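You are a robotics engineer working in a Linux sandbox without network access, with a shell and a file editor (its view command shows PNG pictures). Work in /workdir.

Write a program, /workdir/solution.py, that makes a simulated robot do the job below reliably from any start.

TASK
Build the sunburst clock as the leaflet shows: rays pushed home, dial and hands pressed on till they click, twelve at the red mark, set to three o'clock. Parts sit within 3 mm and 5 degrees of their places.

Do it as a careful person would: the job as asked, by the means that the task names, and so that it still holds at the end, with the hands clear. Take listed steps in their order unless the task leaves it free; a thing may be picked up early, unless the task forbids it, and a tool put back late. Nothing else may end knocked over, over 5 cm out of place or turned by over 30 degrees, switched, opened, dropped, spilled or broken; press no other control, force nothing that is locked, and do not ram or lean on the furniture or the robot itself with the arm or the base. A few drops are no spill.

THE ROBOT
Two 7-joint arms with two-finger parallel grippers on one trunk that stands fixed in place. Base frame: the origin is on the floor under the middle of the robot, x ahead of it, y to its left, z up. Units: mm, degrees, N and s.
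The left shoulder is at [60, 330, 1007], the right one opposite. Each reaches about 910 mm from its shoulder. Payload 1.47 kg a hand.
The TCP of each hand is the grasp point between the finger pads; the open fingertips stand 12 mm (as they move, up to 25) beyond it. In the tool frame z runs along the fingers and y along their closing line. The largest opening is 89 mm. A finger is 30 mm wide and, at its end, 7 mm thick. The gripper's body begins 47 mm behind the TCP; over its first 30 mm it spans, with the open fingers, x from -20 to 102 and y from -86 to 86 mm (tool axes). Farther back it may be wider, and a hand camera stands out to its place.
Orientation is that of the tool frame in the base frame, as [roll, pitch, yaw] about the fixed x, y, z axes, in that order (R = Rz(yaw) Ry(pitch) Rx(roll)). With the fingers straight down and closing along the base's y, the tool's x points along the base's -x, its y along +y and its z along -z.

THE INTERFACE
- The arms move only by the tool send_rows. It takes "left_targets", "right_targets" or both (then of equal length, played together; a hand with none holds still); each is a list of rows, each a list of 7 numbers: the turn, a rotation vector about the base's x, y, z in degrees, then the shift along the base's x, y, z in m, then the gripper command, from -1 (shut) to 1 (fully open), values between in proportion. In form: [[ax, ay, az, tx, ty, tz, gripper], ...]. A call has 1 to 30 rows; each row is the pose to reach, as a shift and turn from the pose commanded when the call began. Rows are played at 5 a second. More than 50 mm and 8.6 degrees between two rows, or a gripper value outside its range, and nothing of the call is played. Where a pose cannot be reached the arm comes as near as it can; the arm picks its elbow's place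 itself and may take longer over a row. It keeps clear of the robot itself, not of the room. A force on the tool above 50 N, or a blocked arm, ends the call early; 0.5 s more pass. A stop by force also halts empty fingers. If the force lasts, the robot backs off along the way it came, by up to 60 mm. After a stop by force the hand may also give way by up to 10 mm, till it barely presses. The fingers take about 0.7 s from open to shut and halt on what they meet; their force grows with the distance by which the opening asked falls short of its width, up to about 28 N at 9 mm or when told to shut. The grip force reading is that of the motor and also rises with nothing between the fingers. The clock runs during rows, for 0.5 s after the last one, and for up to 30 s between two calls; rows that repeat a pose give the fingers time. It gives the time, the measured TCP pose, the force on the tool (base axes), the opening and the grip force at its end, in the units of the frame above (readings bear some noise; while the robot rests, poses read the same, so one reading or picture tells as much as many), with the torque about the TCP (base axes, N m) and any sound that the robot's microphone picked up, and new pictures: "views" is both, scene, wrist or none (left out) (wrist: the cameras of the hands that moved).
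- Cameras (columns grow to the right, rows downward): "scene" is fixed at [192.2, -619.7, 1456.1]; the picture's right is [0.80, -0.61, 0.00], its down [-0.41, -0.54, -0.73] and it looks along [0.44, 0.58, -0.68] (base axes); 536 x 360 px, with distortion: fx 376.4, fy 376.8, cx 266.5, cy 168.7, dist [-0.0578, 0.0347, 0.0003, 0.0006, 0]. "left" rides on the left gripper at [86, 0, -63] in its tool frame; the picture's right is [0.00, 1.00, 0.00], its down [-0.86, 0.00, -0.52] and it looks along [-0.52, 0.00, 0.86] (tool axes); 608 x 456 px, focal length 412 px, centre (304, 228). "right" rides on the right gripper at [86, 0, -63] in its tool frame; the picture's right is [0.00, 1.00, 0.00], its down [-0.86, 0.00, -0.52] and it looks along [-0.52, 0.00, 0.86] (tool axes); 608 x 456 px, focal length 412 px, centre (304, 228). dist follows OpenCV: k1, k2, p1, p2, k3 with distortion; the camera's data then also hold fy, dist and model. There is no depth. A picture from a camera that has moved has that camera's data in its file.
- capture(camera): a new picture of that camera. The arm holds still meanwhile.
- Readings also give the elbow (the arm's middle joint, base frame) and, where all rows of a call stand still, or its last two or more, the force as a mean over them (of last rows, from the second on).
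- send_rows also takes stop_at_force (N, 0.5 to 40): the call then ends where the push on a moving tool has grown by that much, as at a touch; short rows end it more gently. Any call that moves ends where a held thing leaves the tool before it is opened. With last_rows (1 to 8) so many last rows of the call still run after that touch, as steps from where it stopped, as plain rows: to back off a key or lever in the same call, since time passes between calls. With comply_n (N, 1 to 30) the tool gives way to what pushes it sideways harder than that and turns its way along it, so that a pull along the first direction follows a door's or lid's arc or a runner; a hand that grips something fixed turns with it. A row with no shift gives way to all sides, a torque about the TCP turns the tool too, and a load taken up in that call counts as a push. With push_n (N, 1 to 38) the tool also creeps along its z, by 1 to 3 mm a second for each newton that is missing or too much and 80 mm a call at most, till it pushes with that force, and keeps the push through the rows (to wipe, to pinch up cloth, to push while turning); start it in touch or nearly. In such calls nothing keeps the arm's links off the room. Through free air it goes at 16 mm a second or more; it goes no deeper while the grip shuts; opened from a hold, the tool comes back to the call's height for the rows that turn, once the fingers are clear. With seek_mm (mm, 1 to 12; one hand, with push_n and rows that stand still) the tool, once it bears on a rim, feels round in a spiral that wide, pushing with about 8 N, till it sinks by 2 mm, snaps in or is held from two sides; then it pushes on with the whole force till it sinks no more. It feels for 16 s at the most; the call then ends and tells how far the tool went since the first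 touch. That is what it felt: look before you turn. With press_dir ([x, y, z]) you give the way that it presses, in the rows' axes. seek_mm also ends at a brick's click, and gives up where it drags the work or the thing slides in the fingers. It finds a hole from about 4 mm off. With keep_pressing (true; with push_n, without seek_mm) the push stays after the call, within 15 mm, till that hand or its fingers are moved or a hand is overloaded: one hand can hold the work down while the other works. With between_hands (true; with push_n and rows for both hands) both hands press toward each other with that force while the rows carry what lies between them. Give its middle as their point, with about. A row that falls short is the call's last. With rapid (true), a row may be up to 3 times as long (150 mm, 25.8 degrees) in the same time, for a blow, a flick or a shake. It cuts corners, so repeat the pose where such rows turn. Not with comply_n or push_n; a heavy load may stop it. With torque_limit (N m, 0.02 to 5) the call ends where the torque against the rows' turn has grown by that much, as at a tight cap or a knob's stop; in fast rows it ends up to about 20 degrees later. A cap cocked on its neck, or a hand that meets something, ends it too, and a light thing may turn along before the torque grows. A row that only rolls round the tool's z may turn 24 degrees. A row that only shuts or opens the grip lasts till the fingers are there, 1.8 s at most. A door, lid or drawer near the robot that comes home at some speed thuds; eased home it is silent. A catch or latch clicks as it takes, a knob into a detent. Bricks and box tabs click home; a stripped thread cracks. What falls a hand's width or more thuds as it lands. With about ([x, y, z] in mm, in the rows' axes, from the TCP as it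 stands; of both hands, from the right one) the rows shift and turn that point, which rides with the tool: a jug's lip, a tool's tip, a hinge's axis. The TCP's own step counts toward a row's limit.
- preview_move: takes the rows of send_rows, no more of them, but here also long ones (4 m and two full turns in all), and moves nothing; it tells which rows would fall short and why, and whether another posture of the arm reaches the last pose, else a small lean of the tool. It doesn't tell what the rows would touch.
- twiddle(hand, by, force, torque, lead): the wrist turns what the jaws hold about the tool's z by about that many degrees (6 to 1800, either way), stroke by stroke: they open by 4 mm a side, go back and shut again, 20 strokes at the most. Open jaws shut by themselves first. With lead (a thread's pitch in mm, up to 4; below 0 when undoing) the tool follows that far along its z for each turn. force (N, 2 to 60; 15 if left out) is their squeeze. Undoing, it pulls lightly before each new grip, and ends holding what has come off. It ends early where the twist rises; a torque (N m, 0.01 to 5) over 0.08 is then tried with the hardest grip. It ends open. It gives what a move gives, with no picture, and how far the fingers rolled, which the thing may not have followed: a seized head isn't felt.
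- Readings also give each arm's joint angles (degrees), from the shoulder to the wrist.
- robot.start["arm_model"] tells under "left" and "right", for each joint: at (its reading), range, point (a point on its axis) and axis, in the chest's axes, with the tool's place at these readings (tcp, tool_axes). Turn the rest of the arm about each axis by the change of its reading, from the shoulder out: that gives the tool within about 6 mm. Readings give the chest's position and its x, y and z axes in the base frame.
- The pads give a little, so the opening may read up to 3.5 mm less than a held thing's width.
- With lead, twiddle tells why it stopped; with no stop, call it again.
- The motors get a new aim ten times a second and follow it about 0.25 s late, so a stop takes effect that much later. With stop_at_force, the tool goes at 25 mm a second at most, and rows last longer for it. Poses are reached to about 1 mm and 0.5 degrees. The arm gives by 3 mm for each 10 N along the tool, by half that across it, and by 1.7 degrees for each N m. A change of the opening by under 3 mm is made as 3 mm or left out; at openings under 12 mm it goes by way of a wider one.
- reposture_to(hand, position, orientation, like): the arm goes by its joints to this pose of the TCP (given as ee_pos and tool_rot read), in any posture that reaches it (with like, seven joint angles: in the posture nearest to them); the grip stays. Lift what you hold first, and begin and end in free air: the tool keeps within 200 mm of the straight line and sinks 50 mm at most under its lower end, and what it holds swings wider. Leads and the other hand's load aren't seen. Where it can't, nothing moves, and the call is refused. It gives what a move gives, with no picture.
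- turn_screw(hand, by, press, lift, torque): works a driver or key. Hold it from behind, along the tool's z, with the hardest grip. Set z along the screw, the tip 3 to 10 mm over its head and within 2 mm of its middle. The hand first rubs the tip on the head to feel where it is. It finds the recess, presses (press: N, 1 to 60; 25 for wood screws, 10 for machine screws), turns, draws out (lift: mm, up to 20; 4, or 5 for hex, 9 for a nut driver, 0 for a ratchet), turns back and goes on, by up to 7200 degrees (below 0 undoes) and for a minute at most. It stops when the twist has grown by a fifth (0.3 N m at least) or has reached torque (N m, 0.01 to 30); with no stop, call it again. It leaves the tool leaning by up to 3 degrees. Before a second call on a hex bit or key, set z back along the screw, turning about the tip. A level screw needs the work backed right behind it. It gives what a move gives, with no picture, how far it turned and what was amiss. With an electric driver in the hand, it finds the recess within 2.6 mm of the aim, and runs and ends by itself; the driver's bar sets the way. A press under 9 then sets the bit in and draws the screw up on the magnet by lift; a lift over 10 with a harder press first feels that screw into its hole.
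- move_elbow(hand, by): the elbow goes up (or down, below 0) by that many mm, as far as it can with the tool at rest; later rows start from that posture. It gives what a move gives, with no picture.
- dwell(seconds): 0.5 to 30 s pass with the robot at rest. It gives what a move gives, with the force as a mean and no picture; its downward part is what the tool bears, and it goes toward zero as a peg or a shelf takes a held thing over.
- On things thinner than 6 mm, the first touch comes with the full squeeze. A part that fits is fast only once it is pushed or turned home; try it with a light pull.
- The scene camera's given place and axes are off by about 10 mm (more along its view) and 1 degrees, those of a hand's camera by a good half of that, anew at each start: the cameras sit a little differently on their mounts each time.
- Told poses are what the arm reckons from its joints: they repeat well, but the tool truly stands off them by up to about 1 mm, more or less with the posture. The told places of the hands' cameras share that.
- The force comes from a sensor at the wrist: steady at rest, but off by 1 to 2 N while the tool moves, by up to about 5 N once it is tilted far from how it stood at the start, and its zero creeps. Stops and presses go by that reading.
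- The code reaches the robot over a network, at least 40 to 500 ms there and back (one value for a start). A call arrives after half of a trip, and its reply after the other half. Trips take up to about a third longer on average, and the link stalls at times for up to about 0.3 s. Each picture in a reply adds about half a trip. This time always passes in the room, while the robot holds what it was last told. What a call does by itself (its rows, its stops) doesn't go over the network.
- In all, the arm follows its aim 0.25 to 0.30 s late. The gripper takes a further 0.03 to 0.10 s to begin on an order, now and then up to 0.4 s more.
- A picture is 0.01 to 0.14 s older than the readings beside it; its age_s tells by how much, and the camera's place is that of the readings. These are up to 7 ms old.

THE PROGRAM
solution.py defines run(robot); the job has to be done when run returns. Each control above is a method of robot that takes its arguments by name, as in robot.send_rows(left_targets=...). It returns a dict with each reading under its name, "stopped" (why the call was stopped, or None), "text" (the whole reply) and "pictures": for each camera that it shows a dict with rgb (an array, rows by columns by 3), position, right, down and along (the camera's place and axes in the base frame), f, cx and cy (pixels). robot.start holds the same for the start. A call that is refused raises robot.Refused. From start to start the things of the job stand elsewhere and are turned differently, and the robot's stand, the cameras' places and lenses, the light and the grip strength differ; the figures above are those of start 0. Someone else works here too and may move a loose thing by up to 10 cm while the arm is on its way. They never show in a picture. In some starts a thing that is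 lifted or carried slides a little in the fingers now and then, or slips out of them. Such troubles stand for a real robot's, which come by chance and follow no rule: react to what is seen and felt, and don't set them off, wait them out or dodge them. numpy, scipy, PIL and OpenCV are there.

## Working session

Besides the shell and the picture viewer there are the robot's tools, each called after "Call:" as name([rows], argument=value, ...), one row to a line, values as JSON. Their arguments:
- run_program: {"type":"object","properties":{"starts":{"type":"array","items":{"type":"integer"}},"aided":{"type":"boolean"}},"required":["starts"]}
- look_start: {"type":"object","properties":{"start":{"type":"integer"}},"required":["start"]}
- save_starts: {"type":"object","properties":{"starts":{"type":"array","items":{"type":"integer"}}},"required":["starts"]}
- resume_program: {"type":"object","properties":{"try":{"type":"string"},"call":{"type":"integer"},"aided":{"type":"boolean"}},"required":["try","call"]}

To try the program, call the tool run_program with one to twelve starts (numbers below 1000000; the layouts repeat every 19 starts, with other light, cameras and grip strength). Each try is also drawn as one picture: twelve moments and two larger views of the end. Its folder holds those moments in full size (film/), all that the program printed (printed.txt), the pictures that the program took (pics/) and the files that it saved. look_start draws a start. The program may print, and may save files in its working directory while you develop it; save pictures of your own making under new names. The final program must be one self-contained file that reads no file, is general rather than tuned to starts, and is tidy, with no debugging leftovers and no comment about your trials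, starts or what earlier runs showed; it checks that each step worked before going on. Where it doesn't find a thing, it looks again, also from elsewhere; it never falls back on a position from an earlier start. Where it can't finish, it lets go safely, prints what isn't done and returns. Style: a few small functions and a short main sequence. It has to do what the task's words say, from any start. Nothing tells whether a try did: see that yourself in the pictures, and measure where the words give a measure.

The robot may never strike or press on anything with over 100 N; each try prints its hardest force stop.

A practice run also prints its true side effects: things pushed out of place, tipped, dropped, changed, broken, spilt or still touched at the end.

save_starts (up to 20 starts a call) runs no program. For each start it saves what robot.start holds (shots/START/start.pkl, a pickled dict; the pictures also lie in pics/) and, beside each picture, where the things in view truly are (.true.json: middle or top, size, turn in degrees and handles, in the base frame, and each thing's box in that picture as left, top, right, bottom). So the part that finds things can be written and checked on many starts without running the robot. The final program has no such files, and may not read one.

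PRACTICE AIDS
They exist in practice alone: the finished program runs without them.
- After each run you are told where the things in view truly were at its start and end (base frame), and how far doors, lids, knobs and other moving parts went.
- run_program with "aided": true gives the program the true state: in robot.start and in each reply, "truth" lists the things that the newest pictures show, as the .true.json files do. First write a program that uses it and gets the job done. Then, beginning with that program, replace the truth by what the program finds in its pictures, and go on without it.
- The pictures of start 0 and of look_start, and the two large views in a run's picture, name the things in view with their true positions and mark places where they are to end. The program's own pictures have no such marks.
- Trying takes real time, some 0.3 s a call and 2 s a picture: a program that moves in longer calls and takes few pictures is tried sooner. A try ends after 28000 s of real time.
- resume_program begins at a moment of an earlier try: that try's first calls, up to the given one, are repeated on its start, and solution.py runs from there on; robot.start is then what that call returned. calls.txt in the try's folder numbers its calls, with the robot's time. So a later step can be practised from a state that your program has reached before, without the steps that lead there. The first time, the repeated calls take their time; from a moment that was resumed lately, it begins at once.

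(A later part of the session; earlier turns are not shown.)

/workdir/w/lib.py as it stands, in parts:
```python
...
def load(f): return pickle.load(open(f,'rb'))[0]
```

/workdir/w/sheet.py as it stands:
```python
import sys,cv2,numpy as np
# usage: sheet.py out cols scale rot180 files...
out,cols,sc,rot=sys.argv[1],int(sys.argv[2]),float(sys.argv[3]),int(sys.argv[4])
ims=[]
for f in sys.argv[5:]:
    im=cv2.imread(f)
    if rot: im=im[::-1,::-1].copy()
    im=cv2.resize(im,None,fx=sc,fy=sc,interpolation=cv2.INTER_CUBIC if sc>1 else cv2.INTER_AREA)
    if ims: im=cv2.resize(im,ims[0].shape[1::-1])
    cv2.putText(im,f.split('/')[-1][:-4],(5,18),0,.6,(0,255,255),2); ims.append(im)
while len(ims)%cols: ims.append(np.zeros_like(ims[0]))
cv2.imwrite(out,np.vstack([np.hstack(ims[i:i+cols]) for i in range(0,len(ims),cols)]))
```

View /workdir/w/a.png

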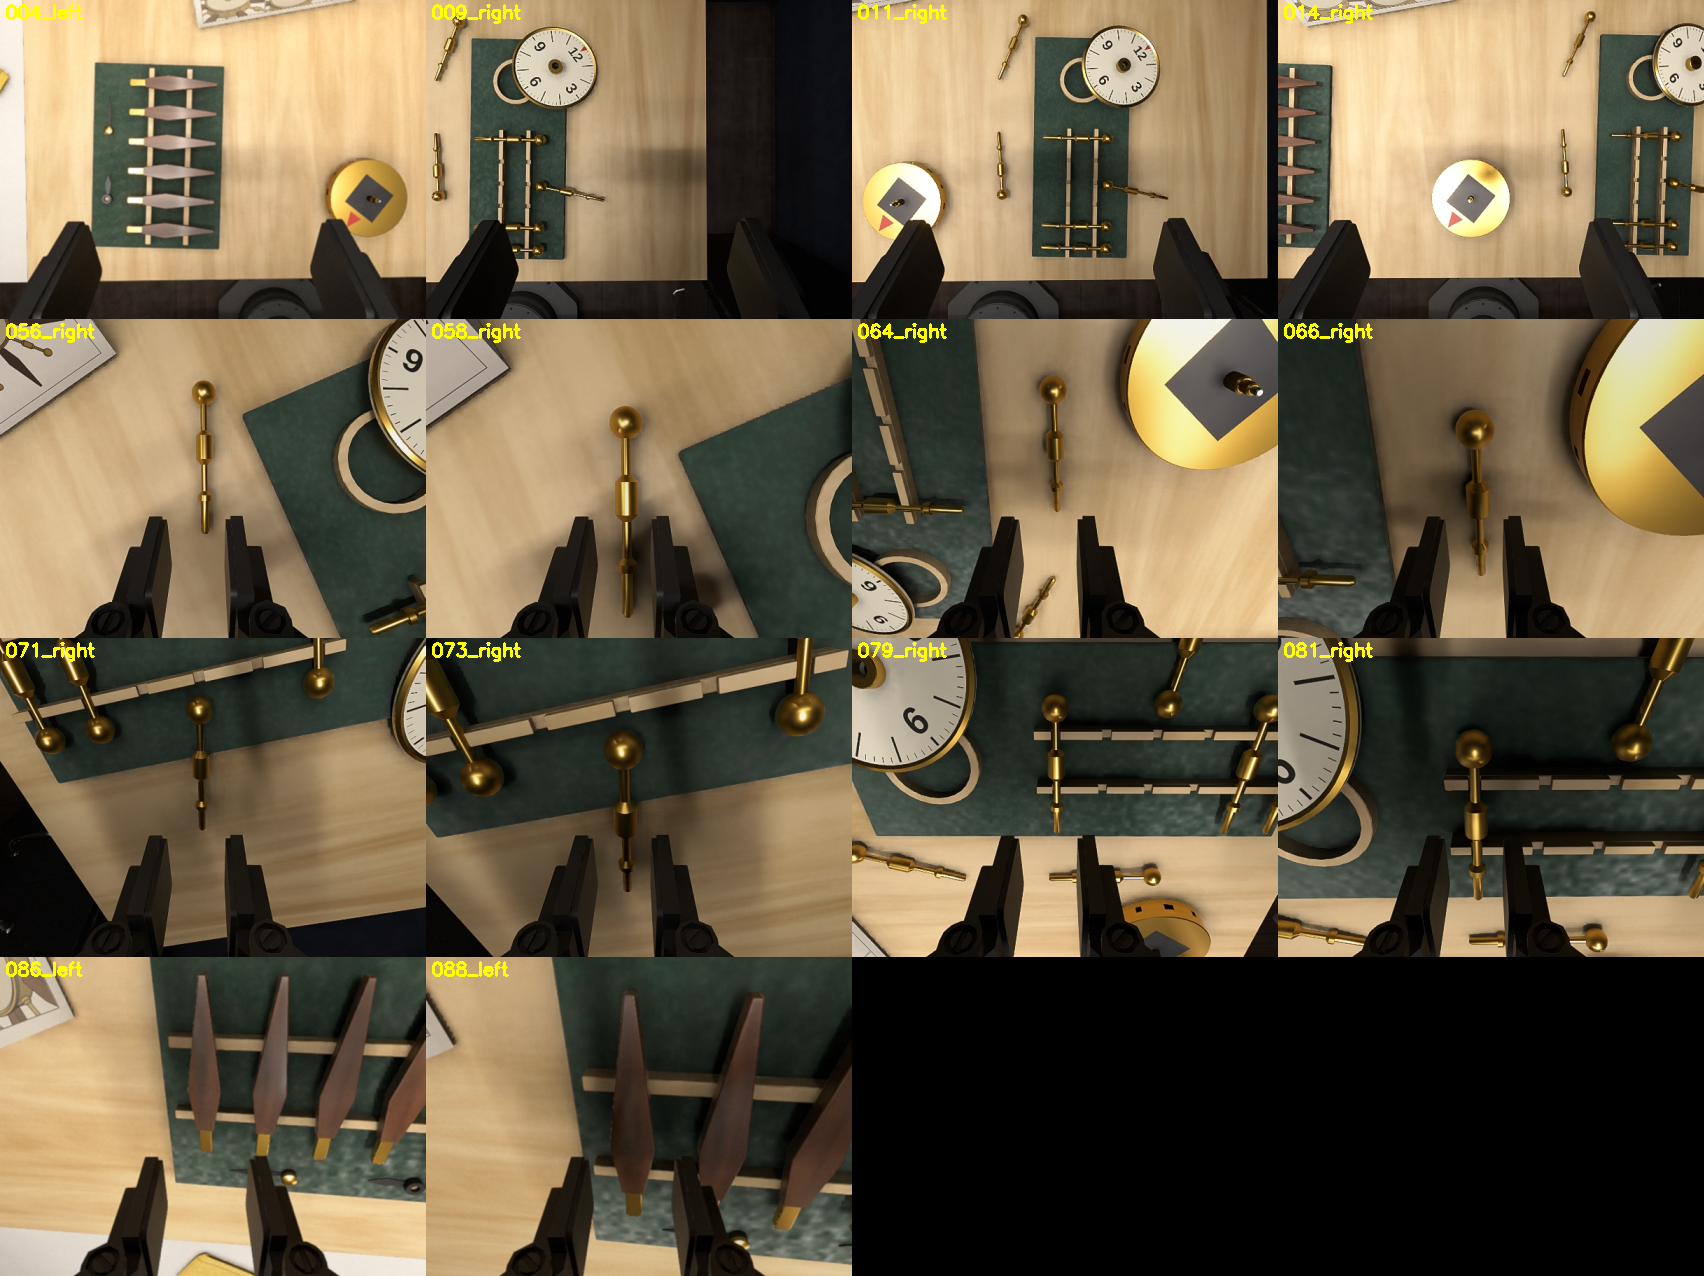

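Call:
run_program(starts=[38,39,41,42,47,48,49,50,52,54], aided=true)

```text
start 38: the program ran to its end; ended at 90 s after 57 calls; force stops 0; side effects: none; picture: runs/018_start38/film.png
truly, at the start (base frame, mm): clock drum middle [633.0, -76.0, 756.0], turned 108.0 degrees; walnut ray middle [556.0, 291.0, 752.0], turned -100.0 degrees; brass rod middle [540.0, -324.0, 750.0], turned -90.0 degrees; walnut ray middle [601.0, 283.0, 752.0], turned -100.0 degrees; brass rod middle [500.0, -346.0, 737.0], turned -85.0 degrees; walnut ray middle [646.0, 275.0, 752.0], turned -100.0 degrees; brass rod middle [610.0, -324.0, 750.0], turned -90.0 degrees; walnut ray middle [692.0, 267.0, 752.0], turned -100.0 degrees; brass rod middle [645.0, -324.0, 750.0], turned -90.0 degrees; walnut ray middle [737.0, 260.0, 752.0], turned -100.0 degrees; brass rod middle [680.0, -324.0, 750.0], turned -90.0 degrees; walnut ray middle [782.0, 252.0, 752.0], turned -100.0 degrees; brass rod middle [715.0, -324.0, 750.0], turned -90.0 degrees; clock dial middle [830.0, -400.0, 748.0], turned -66.0 degrees; short hour hand middle [633.0, 383.0, 742.0], turned -10.0 degrees; long minute hand middle [750.0, 363.0, 743.0], turned -100.0 degrees
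truly, at the end (base frame, mm): clock drum middle [633.0, -76.0, 756.0], turned 108.0 degrees; brass rod middle [540.0, -324.0, 750.0], turned -90.0 degrees; brass rod middle [500.0, -346.0, 737.0], turned -85.0 degrees; brass rod middle [610.0, -324.0, 750.0], turned -90.0 degrees; walnut ray middle [692.0, 267.0, 752.0], turned -100.0 degrees; brass rod middle [645.0, -324.0, 750.0], turned -90.0 degrees; walnut ray middle [737.0, 260.0, 752.0], turned -100.0 degrees; brass rod middle [680.0, -324.0, 750.0], turned -90.0 degrees; walnut ray middle [782.0, 252.0, 752.0], turned -100.0 degrees; brass rod middle [715.0, -324.0, 750.0], turned -90.0 degrees; clock dial middle [830.0, -400.0, 748.0], turned -66.0 degrees; short hour hand middle [633.0, 383.0, 742.0], turned -10.0 degrees; long minute hand middle [750.0, 363.0, 743.0], turned -100.0 degrees; ray rest middle [674.0, 297.0, 739.0], turned -100.0 degrees; rod rest middle [700.0, -330.0, 741.0], turned -90.0 degrees; clock leaflet middle [1032.0, -9.0, 863.0], turned -87.0 degrees

start 39: the program ran to its end; ended at 111 s after 62 calls; force stops 0; side effects: none; picture: runs/018_start39/film.png
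truly, at the start (base frame, mm): clock drum middle [659.0, -94.0, 756.0], turned -173.0 degrees; walnut ray middle [564.0, 190.0, 752.0], turned -96.0 degrees; brass rod middle [538.0, -425.0, 750.0], turned -91.0 degrees; walnut ray middle [610.0, 185.0, 752.0], turned -96.0 degrees; brass rod middle [573.0, -425.0, 750.0], turned -91.0 degrees; walnut ray middle [656.0, 180.0, 752.0], turned -96.0 degrees; brass rod middle [608.0, -426.0, 750.0], turned -91.0 degrees; walnut ray middle [701.0, 175.0, 752.0], turned -96.0 degrees; brass rod middle [846.0, -346.0, 737.0], turned -6.0 degrees; walnut ray middle [747.0, 170.0, 752.0], turned -96.0 degrees; brass rod middle [550.0, -562.0, 737.0], turned -5.0 degrees; walnut ray middle [793.0, 165.0, 752.0], turned -96.0 degrees; brass rod middle [713.0, -428.0, 750.0], turned -91.0 degrees; clock dial middle [821.0, -475.0, 754.0], turned 16.0 degrees; short hour hand middle [636.0, 286.0, 742.0], turned -6.0 degrees; long minute hand middle [754.0, 274.0, 743.0], turned -96.0 degrees
truly, at the end (base frame, mm): clock drum middle [659.0, -94.0, 756.0], turned -173.0 degrees; brass rod middle [538.0, -425.0, 750.0], turned -91.0 degrees; brass rod middle [573.0, -425.0, 750.0], turned -91.0 degrees; brass rod middle [608.0, -426.0, 750.0], turned -91.0 degrees; walnut ray middle [701.0, 175.0, 752.0], turned -96.0 degrees; brass rod middle [846.0, -346.0, 737.0], turned -6.0 degrees; walnut ray middle [747.0, 170.0, 752.0], turned -96.0 degrees; brass rod middle [550.0, -562.0, 737.0], turned -5.0 degrees; walnut ray middle [793.0, 165.0, 752.0], turned -96.0 degrees; brass rod middle [713.0, -428.0, 750.0], turned -91.0 degrees; clock dial middle [821.0, -475.0, 754.0], turned 16.0 degrees; long minute hand middle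 [754.0, 274.0, 743.0], turned -96.0 degrees; ray rest middle [681.0, 203.0, 739.0], turned -96.0 degrees; clock leaflet middle [999.0, -63.0, 863.0], turned -84.0 degrees; rod rest middle [698.0, -434.0, 741.0], turned -91.0 degrees

start 41: the program ran to its end; ended at 123 s after 69 calls; force stops 0; side effects: none; picture: runs/018_start41/film.png
truly, at the start (base frame, mm): clock drum middle [708.0, -60.0, 756.0], turned -171.0 degrees; walnut ray middle [613.0, 214.0, 752.0], turned -93.0 degrees; brass rod middle [590.0, -424.0, 750.0], turned -90.0 degrees; walnut ray middle [659.0, 212.0, 752.0], turned -93.0 degrees; brass rod middle [625.0, -424.0, 750.0], turned -90.0 degrees; walnut ray middle [705.0, 209.0, 752.0], turned -93.0 degrees; brass rod middle [660.0, -424.0, 750.0], turned -90.0 degrees; walnut ray middle [751.0, 207.0, 752.0], turned -93.0 degrees; brass rod middle [605.0, -543.0, 737.0], turned -161.0 degrees; walnut ray middle [797.0, 205.0, 752.0], turned -93.0 degrees; brass rod middle [551.0, -376.0, 737.0], turned 85.0 degrees; walnut ray middle [843.0, 202.0, 752.0], turned -93.0 degrees; brass rod middle [726.0, -536.0, 737.0], turned -2.0 degrees; clock dial middle [885.0, -453.0, 755.0], turned 108.0 degrees; short hour hand middle [679.0, 315.0, 742.0], turned -3.0 degrees; long minute hand middle [798.0, 309.0, 743.0], turned -93.0 degrees
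truly, at the end (base frame, mm): clock drum middle [708.0, -60.0, 756.0], turned -171.0 degrees; brass rod middle [590.0, -424.0, 750.0], turned -90.0 degrees; brass rod middle [625.0, -424.0, 750.0], turned -90.0 degrees; brass rod middle [660.0, -424.0, 750.0], turned -90.0 degrees; walnut ray middle [751.0, 207.0, 752.0], turned -93.0 degrees; brass rod middle [605.0, -543.0, 737.0], turned -161.0 degrees; walnut ray middle [797.0, 205.0, 752.0], turned -93.0 degrees; brass rod middle [551.0, -376.0, 737.0], turned 85.0 degrees; walnut ray middle [843.0, 202.0, 752.0], turned -93.0 degrees; brass rod middle [726.0, -536.0, 737.0], turned -2.0 degrees; clock dial middle [885.0, -453.0, 755.0], turned 108.0 degrees; long minute hand middle [798.0, 309.0, 743.0], turned -93.0 degrees; ray rest middle [729.0, 234.0, 739.0], turned -93.0 degrees; rod rest middle [750.0, -430.0, 741.0], turned -90.0 degrees; clock leaflet middle [1112.0, -64.0, 863.0], turned -78.0 degrees

start 42: the program ran to its end; ended at 103 s after 68 calls; force stops 0; side effects: none; picture: runs/018_start42/film.png
truly, at the start (base frame, mm): clock drum middle [701.0, -39.0, 756.0], turned 151.0 degrees; walnut ray middle [565.0, 260.0, 752.0], turned -97.0 degrees; brass rod middle [537.0, -395.0, 750.0], turned -88.0 degrees; walnut ray middle [610.0, 254.0, 752.0], turned -97.0 degrees; brass rod middle [572.0, -394.0, 750.0], turned -88.0 degrees; walnut ray middle [656.0, 248.0, 752.0], turned -97.0 degrees; brass rod middle [683.0, -284.0, 737.0], turned 4.0 degrees; walnut ray middle [702.0, 243.0, 752.0], turned -97.0 degrees; brass rod middle [642.0, -392.0, 750.0], turned -88.0 degrees; walnut ray middle [747.0, 237.0, 752.0], turned -97.0 degrees; brass rod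 middle [841.0, -285.0, 737.0], turned 1.0 degrees; walnut ray middle [793.0, 231.0, 752.0], turned -97.0 degrees; brass rod middle [504.0, -461.0, 737.0], turned 87.0 degrees; clock dial middle [858.0, -468.0, 747.0], turned 54.0 degrees; short hour hand middle [638.0, 356.0, 742.0], turned -7.0 degrees; long minute hand middle [756.0, 340.0, 743.0], turned -97.0 degrees
truly, at the end (base frame, mm): clock drum middle [701.0, -39.0, 756.0], turned 151.0 degrees; walnut ray middle [565.0, 260.0, 752.0], turned -97.0 degrees; brass rod middle [537.0, -395.0, 750.0], turned -88.0 degrees; walnut ray middle [610.0, 254.0, 752.0], turned -97.0 degrees; brass rod middle [572.0, -394.0, 750.0], turned -88.0 degrees; walnut ray middle [656.0, 248.0, 752.0], turned -97.0 degrees; walnut ray middle [702.0, 243.0, 752.0], turned -97.0 degrees; walnut ray middle [747.0, 237.0, 752.0], turned -97.0 degrees; walnut ray middle [793.0, 231.0, 752.0], turned -97.0 degrees; brass rod middle [504.0, -461.0, 737.0], turned 87.0 degrees; clock dial middle [858.0, -468.0, 747.0], turned 54.0 degrees; short hour hand middle [638.0, 356.0, 742.0], turned -7.0 degrees; long minute hand middle [756.0, 340.0, 743.0], turned -97.0 degrees; ray rest middle [682.0, 271.0, 739.0], turned -97.0 degrees; rod rest middle [697.0, -396.0, 741.0], turned -88.0 degrees; clock leaflet middle [1046.0, -55.0, 863.0], turned -98.0 degrees

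start 47: the program ran to its end; ended at 112 s after 58 calls; force stops 0; side effects: none; picture: runs/018_start47/film.png
truly, at the start (base frame, mm): clock drum middle [726.0, -106.0, 756.0], turned -71.0 degrees; walnut ray middle [610.0, 181.0, 752.0], turned -94.0 degrees; brass rod middle [583.0, -466.0, 750.0], turned -96.0 degrees; walnut ray middle [656.0, 177.0, 752.0], turned -94.0 degrees; brass rod middle [618.0, -470.0, 750.0], turned -96.0 degrees; walnut ray middle [702.0, 174.0, 752.0], turned -94.0 degrees; brass rod middle [686.0, -391.0, 737.0], turned 164.0 degrees; walnut ray middle [748.0, 170.0, 752.0], turned -94.0 degrees; brass rod middle [687.0, -477.0, 750.0], turned -96.0 degrees; walnut ray middle [794.0, 167.0, 752.0], turned -94.0 degrees; brass rod middle [722.0, -481.0, 750.0], turned -96.0 degrees; walnut ray middle [839.0, 163.0, 752.0], turned -94.0 degrees; brass rod middle [757.0, -485.0, 750.0], turned -96.0 degrees; clock dial middle [890.0, -547.0, 751.0], turned 70.0 degrees; short hour hand middle [678.0, 280.0, 742.0], turned -4.0 degrees; long minute hand middle [797.0, 271.0, 743.0], turned -94.0 degrees
truly, at the end (base frame, mm): clock drum middle [726.0, -106.0, 756.0], turned -71.0 degrees; brass rod middle [583.0, -466.0, 750.0], turned -96.0 degrees; brass rod middle [618.0, -470.0, 750.0], turned -96.0 degrees; brass rod middle [686.0, -391.0, 737.0], turned 164.0 degrees; walnut ray middle [748.0, 170.0, 752.0], turned -94.0 degrees; brass rod middle [687.0, -477.0, 750.0], turned -96.0 degrees; walnut ray middle [794.0, 167.0, 752.0], turned -94.0 degrees; brass rod middle [722.0, -481.0, 750.0], turned -96.0 degrees; walnut ray middle [839.0, 163.0, 752.0], turned -94.0 degrees; brass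 rod middle [757.0, -485.0, 750.0], turned -96.0 degrees; clock dial middle [890.0, -547.0, 751.0], turned 70.0 degrees; ray rest middle [727.0, 198.0, 739.0], turned -94.0 degrees; clock leaflet middle [1046.0, -67.0, 863.0], turned -96.0 degrees; rod rest middle [741.0, -490.0, 741.0], turned -96.0 degrees; yellow t-shirt middle [775.0, 620.0, 732.0], its own corners (two of the hem, then the upper outer ends) [[570.0, 469.0, 732.0], [570.0, 770.0, 733.0], [876.0, 850.0, 733.0], [876.0, 389.0, 733.0]], the middle of its top edge [955.0, 620.0, 732.0], 100% lying open

start 48: the program ran to its end; ended at 105 s after 62 calls; force stops 0; side effects: none; picture: runs/018_start48/film.png
truly, at the start (base frame, mm): clock drum middle [624.0, -48.0, 756.0], turned -153.0 degrees; walnut ray middle [569.0, 304.0, 752.0], turned -88.0 degrees; brass rod middle [486.0, -339.0, 737.0], turned -94.0 degrees; walnut ray middle [615.0, 305.0, 752.0], turned -88.0 degrees; brass rod middle [564.0, -316.0, 750.0], turned -84.0 degrees; walnut ray middle [661.0, 307.0, 752.0], turned -88.0 degrees; brass rod middle [599.0, -312.0, 750.0], turned -84.0 degrees; walnut ray middle [707.0, 309.0, 752.0], turned -88.0 degrees; brass rod middle [633.0, -309.0, 750.0], turned -84.0 degrees; walnut ray middle [753.0, 310.0, 752.0], turned -88.0 degrees; brass rod middle [668.0, -305.0, 750.0], turned -84.0 degrees; walnut ray middle [799.0, 312.0, 752.0], turned -88.0 degrees; brass rod middle [734.0, -185.0, 737.0], turned -1.0 degrees; clock dial middle [845.0, -324.0, 752.0], turned 157.0 degrees; short hour hand middle [626.0, 410.0, 742.0], turned 2.0 degrees; long minute hand middle [745.0, 414.0, 743.0], turned -88.0 degrees
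truly, at the end (base frame, mm): clock drum middle [624.0, -48.0, 756.0], turned -153.0 degrees; walnut ray middle [569.0, 304.0, 752.0], turned -88.0 degrees; brass rod middle [486.0, -339.0, 737.0], turned -94.0 degrees; walnut ray middle [615.0, 305.0, 752.0], turned -88.0 degrees; brass rod middle [564.0, -316.0, 750.0], turned -84.0 degrees; walnut ray middle [661.0, 307.0, 752.0], turned -88.0 degrees; brass rod middle [599.0, -312.0, 750.0], turned -84.0 degrees; walnut ray middle [707.0, 309.0, 752.0], turned -88.0 degrees; brass rod middle [633.0, -309.0, 750.0], turned -84.0 degrees; walnut ray middle [753.0, 310.0, 752.0], turned -88.0 degrees; brass rod middle [668.0, -305.0, 750.0], turned -84.0 degrees; walnut ray middle [799.0, 312.0, 752.0], turned -88.0 degrees; brass rod middle [734.0, -185.0, 737.0], turned -1.0 degrees; clock dial middle [845.0, -324.0, 752.0], turned 157.0 degrees; short hour hand middle [626.0, 410.0, 742.0], turned 2.0 degrees; long minute hand middle [745.0, 414.0, 743.0], turned -88.0 degrees

start 49: the program ran to its end; ended at 116 s after 73 calls; force stops 0; side effects: none; picture: runs/018_start49/film.png
truly, at the start (base frame, mm): clock drum middle [722.0, -54.0, 756.0], turned 77.0 degrees; walnut ray middle [559.0, 173.0, 752.0], turned -95.0 degrees; brass rod middle [523.0, -370.0, 746.0], turned 68.0 degrees; walnut ray middle [605.0, 169.0, 752.0], turned -95.0 degrees; brass rod middle [649.0, -342.0, 737.0], turned -179.0 degrees; walnut ray middle [651.0, 165.0, 752.0], turned -95.0 degrees; brass rod middle [610.0, -424.0, 750.0], turned -90.0 degrees; walnut ray middle [697.0, 161.0, 752.0], turned -95.0 degrees; brass rod middle [645.0, -424.0, 750.0], turned -90.0 degrees; walnut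 ray middle [743.0, 157.0, 752.0], turned -95.0 degrees; brass rod middle [588.0, -524.0, 737.0], turned -172.0 degrees; walnut ray middle [789.0, 153.0, 752.0], turned -95.0 degrees; brass rod middle [738.0, -386.0, 745.0], turned 6.0 degrees; clock dial middle [864.0, -507.0, 746.0], turned 35.0 degrees; short hour hand middle [629.0, 271.0, 742.0], turned -5.0 degrees; long minute hand middle [747.0, 261.0, 743.0], turned -95.0 degrees
truly, at the end (base frame, mm): clock drum middle [722.0, -54.0, 756.0], turned 77.0 degrees; walnut ray middle [559.0, 173.0, 752.0], turned -95.0 degrees; brass rod middle [523.0, -370.0, 746.0], turned 68.0 degrees; walnut ray middle [605.0, 169.0, 752.0], turned -95.0 degrees; brass rod middle [649.0, -342.0, 737.0], turned -179.0 degrees; brass rod middle [610.0, -424.0, 750.0], turned -90.0 degrees; walnut ray middle [697.0, 161.0, 752.0], turned -95.0 degrees; brass rod middle [645.0, -424.0, 750.0], turned -90.0 degrees; walnut ray middle [743.0, 157.0, 752.0], turned -95.0 degrees; brass rod middle [588.0, -524.0, 737.0], turned -172.0 degrees; walnut ray middle [789.0, 153.0, 752.0], turned -95.0 degrees; brass rod middle [738.0, -386.0, 745.0], turned 6.0 degrees; clock dial middle [864.0, -507.0, 746.0], turned 35.0 degrees; short hour hand middle [629.0, 271.0, 742.0], turned -5.0 degrees; long minute hand middle [747.0, 261.0, 743.0], turned -95.0 degrees; ray rest middle [676.0, 189.0, 739.0], turned -95.0 degrees

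start 50: the program ran to its end; ended at 89 s after 52 calls; force stops 0; side effects: none; picture: runs/018_start50/film.png
truly, at the start (base frame, mm): clock drum middle [688.0, -102.0, 756.0], turned -126.0 degrees; walnut ray middle [571.0, 244.0, 752.0], turned -91.0 degrees; brass rod middle [535.0, -363.0, 750.0], turned -90.0 degrees; walnut ray middle [617.0, 244.0, 752.0], turned -91.0 degrees; brass rod middle [570.0, -364.0, 750.0], turned -90.0 degrees; walnut ray middle [663.0, 243.0, 752.0], turned -91.0 degrees; brass rod middle [605.0, -364.0, 750.0], turned -90.0 degrees; walnut ray middle [709.0, 242.0, 752.0], turned -91.0 degrees; brass rod middle [640.0, -364.0, 750.0], turned -90.0 degrees; walnut ray middle [755.0, 242.0, 752.0], turned -91.0 degrees; brass rod middle [675.0, -364.0, 750.0], turned -90.0 degrees; walnut ray middle [801.0, 241.0, 752.0], turned -91.0 degrees; brass rod middle [710.0, -364.0, 750.0], turned -90.0 degrees; clock dial middle [839.0, -393.0, 753.0], turned -142.0 degrees; short hour hand middle [632.0, 347.0, 742.0], turned -1.0 degrees; long minute hand middle [751.0, 346.0, 743.0], turned -91.0 degrees
truly, at the end (base frame, mm): clock drum middle [660.0, -174.0, 756.0], turned -126.0 degrees; walnut ray middle [571.0, 244.0, 752.0], turned -91.0 degrees; brass rod middle [535.0, -363.0, 750.0], turned -90.0 degrees; walnut ray middle [617.0, 244.0, 752.0], turned -91.0 degrees; brass rod middle [570.0, -364.0, 750.0], turned -90.0 degrees; walnut ray middle [663.0, 243.0, 752.0], turned -91.0 degrees; brass rod middle [605.0, -364.0, 750.0], turned -90.0 degrees; walnut ray middle [709.0, 242.0, 752.0], turned -91.0 degrees; brass rod middle [640.0, -364.0, 750.0], turned -90.0 degrees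; walnut ray middle [755.0, 242.0, 752.0], turned -91.0 degrees; brass rod middle [675.0, -364.0, 750.0], turned -90.0 degrees; walnut ray middle [801.0, 241.0, 752.0], turned -91.0 degrees; brass rod middle [710.0, -364.0, 750.0], turned -90.0 degrees; clock dial middle [839.0, -393.0, 753.0], turned -142.0 degrees; short hour hand middle [632.0, 347.0, 742.0], turned -1.0 degrees; long minute hand middle [751.0, 346.0, 743.0], turned -91.0 degrees

start 52: the program ran to its end; ended at 103 s after 63 calls; force stops 0; side effects: none; picture: runs/018_start52/film.png
truly, at the start (base frame, mm): clock drum middle [621.0, -141.0, 756.0], turned 61.0 degrees; walnut ray middle [565.0, 234.0, 752.0], turned -90.0 degrees; brass rod middle [540.0, -374.0, 750.0], turned -90.0 degrees; walnut ray middle [611.0, 234.0, 752.0], turned -90.0 degrees; brass rod middle [505.0, -365.0, 737.0], turned -89.0 degrees; walnut ray middle [657.0, 234.0, 752.0], turned -90.0 degrees; brass rod middle [610.0, -374.0, 750.0], turned -90.0 degrees; walnut ray middle [703.0, 234.0, 752.0], turned -90.0 degrees; brass rod middle [645.0, -374.0, 750.0], turned -90.0 degrees; walnut ray middle [749.0, 234.0, 752.0], turned -90.0 degrees; brass rod middle [680.0, -374.0, 750.0], turned -90.0 degrees; walnut ray middle [795.0, 234.0, 752.0], turned -90.0 degrees; brass rod middle [608.0, -286.0, 737.0], turned 176.0 degrees; clock dial middle [808.0, -401.0, 755.0], turned 54.0 degrees; short hour hand middle [626.0, 338.0, 742.0], turned 0.0 degrees; long minute hand middle [745.0, 338.0, 743.0], turned -90.0 degrees
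truly, at the end (base frame, mm): clock drum middle [621.0, -141.0, 756.0], turned 61.0 degrees; walnut ray middle [565.0, 234.0, 752.0], turned -90.0 degrees; brass rod middle [540.0, -374.0, 750.0], turned -90.0 degrees; walnut ray middle [611.0, 234.0, 752.0], turned -90.0 degrees; brass rod middle [505.0, -365.0, 737.0], turned -89.0 degrees; walnut ray middle [657.0, 234.0, 752.0], turned -90.0 degrees; brass rod middle [610.0, -374.0, 750.0], turned -90.0 degrees; walnut ray middle [703.0, 234.0, 752.0], turned -90.0 degrees; brass rod middle [645.0, -374.0, 750.0], turned -90.0 degrees; walnut ray middle [749.0, 234.0, 752.0], turned -90.0 degrees; brass rod middle [680.0, -374.0, 750.0], turned -90.0 degrees; walnut ray middle [795.0, 234.0, 752.0], turned -90.0 degrees; brass rod middle [608.0, -286.0, 737.0], turned 176.0 degrees; clock dial middle [808.0, -401.0, 755.0], turned 54.0 degrees; short hour hand middle [626.0, 338.0, 742.0], turned 0.0 degrees; long minute hand middle [745.0, 338.0, 743.0], turned -90.0 degrees

start 54: the program ran to its end; ended at 90 s after 51 calls; force stops 0; side effects: none; picture: runs/018_start54/film.png
truly, at the start (base frame, mm): clock drum middle [728.0, -132.0, 756.0], turned 156.0 degrees; walnut ray middle [560.0, 215.0, 752.0], turned -95.0 degrees; brass rod middle [526.0, -439.0, 750.0], turned -83.0 degrees; walnut ray middle [605.0, 212.0, 752.0], turned -95.0 degrees; brass rod middle [561.0, -435.0, 750.0], turned -83.0 degrees; walnut ray middle [651.0, 208.0, 752.0], turned -95.0 degrees; brass rod middle [596.0, -431.0, 750.0], turned -83.0 degrees; walnut ray middle [697.0, 204.0, 752.0], turned -95.0 degrees; brass rod middle [631.0, -426.0, 750.0], turned -83.0 degrees; walnut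 ray middle [743.0, 201.0, 752.0], turned -95.0 degrees; brass rod middle [665.0, -422.0, 750.0], turned -83.0 degrees; walnut ray middle [789.0, 197.0, 752.0], turned -95.0 degrees; brass rod middle [700.0, -418.0, 750.0], turned -83.0 degrees; clock dial middle [829.0, -443.0, 753.0], turned -104.0 degrees; short hour hand middle [628.0, 314.0, 742.0], turned -5.0 degrees; long minute hand middle [747.0, 305.0, 743.0], turned -95.0 degrees
truly, at the end (base frame, mm): clock drum middle [728.0, -132.0, 756.0], turned 156.0 degrees; walnut ray middle [560.0, 215.0, 752.0], turned -95.0 degrees; brass rod middle [526.0, -439.0, 750.0], turned -83.0 degrees; brass rod middle [561.0, -435.0, 750.0], turned -83.0 degrees; brass rod middle [596.0, -431.0, 750.0], turned -83.0 degrees; walnut ray middle [697.0, 204.0, 752.0], turned -95.0 degrees; brass rod middle [631.0, -426.0, 750.0], turned -83.0 degrees; walnut ray middle [743.0, 201.0, 752.0], turned -95.0 degrees; brass rod middle [665.0, -422.0, 750.0], turned -83.0 degrees; walnut ray middle [789.0, 197.0, 752.0], turned -95.0 degrees; brass rod middle [700.0, -418.0, 750.0], turned -83.0 degrees; clock dial middle [829.0, -443.0, 753.0], turned -104.0 degrees; short hour hand middle [628.0, 314.0, 742.0], turned -5.0 degrees; long minute hand middle [747.0, 305.0, 743.0], turned -95.0 degrees; ray rest middle [676.0, 232.0, 739.0], turned -95.0 degrees; rod rest middle [686.0, -426.0, 741.0], turned -83.0 degrees
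```

```bash
cd /workdir; python3 - <<'E'
import pickle,glob
for f in sorted(glob.glob('runs/01[78]*/views.pkl')):
    V=pickle.load(open(f,'rb')); last=None; s=f
    for n,d in V.items():
        for t in d['truth']:
            if t['name']=='clock drum':
                k=(t['centre'][:2],t['yaw'])
                if k!=last: s+=f' {n}:{k}'
                last=k
    print(s)
E
python3 w/sheet.py w/a.png 6 0.5 0 $(for r in runs/018*; do ls $r/pics/*.png | grep -v 000_ | sed -n '1p;2p;4p'; done)
```

```text
runs/017_start46/views.pkl s_left:([617.0, 5.0], 51.0) cal_right1:([611.0, -45.0], 51.0)
runs/018_start38/views.pkl s_left:([633.0, -76.0], 108.0)
runs/018_start39/views.pkl s_left:([659.0, -94.0], -173.0)
runs/018_start41/views.pkl s_left:([708.0, -60.0], -171.0)
runs/018_start42/views.pkl s_left:([701.0, -39.0], 151.0)
runs/018_start47/views.pkl s_left:([726.0, -106.0], -71.0)
runs/018_start48/views.pkl s_left:([624.0, -48.0], -153.0)
runs/018_start49/views.pkl s_left:([722.0, -54.0], 77.0)
runs/018_start50/views.pkl s_left:([688.0, -102.0], -126.0) cal_right1:([665.0, -160.0], -126.0) cal_right2:([660.0, -174.0], -126.0)
runs/018_start52/views.pkl s_left:([621.0, -141.0], 61.0)
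runs/018_start54/views.pkl s_left:([728.0, -132.0], 156.0)
```

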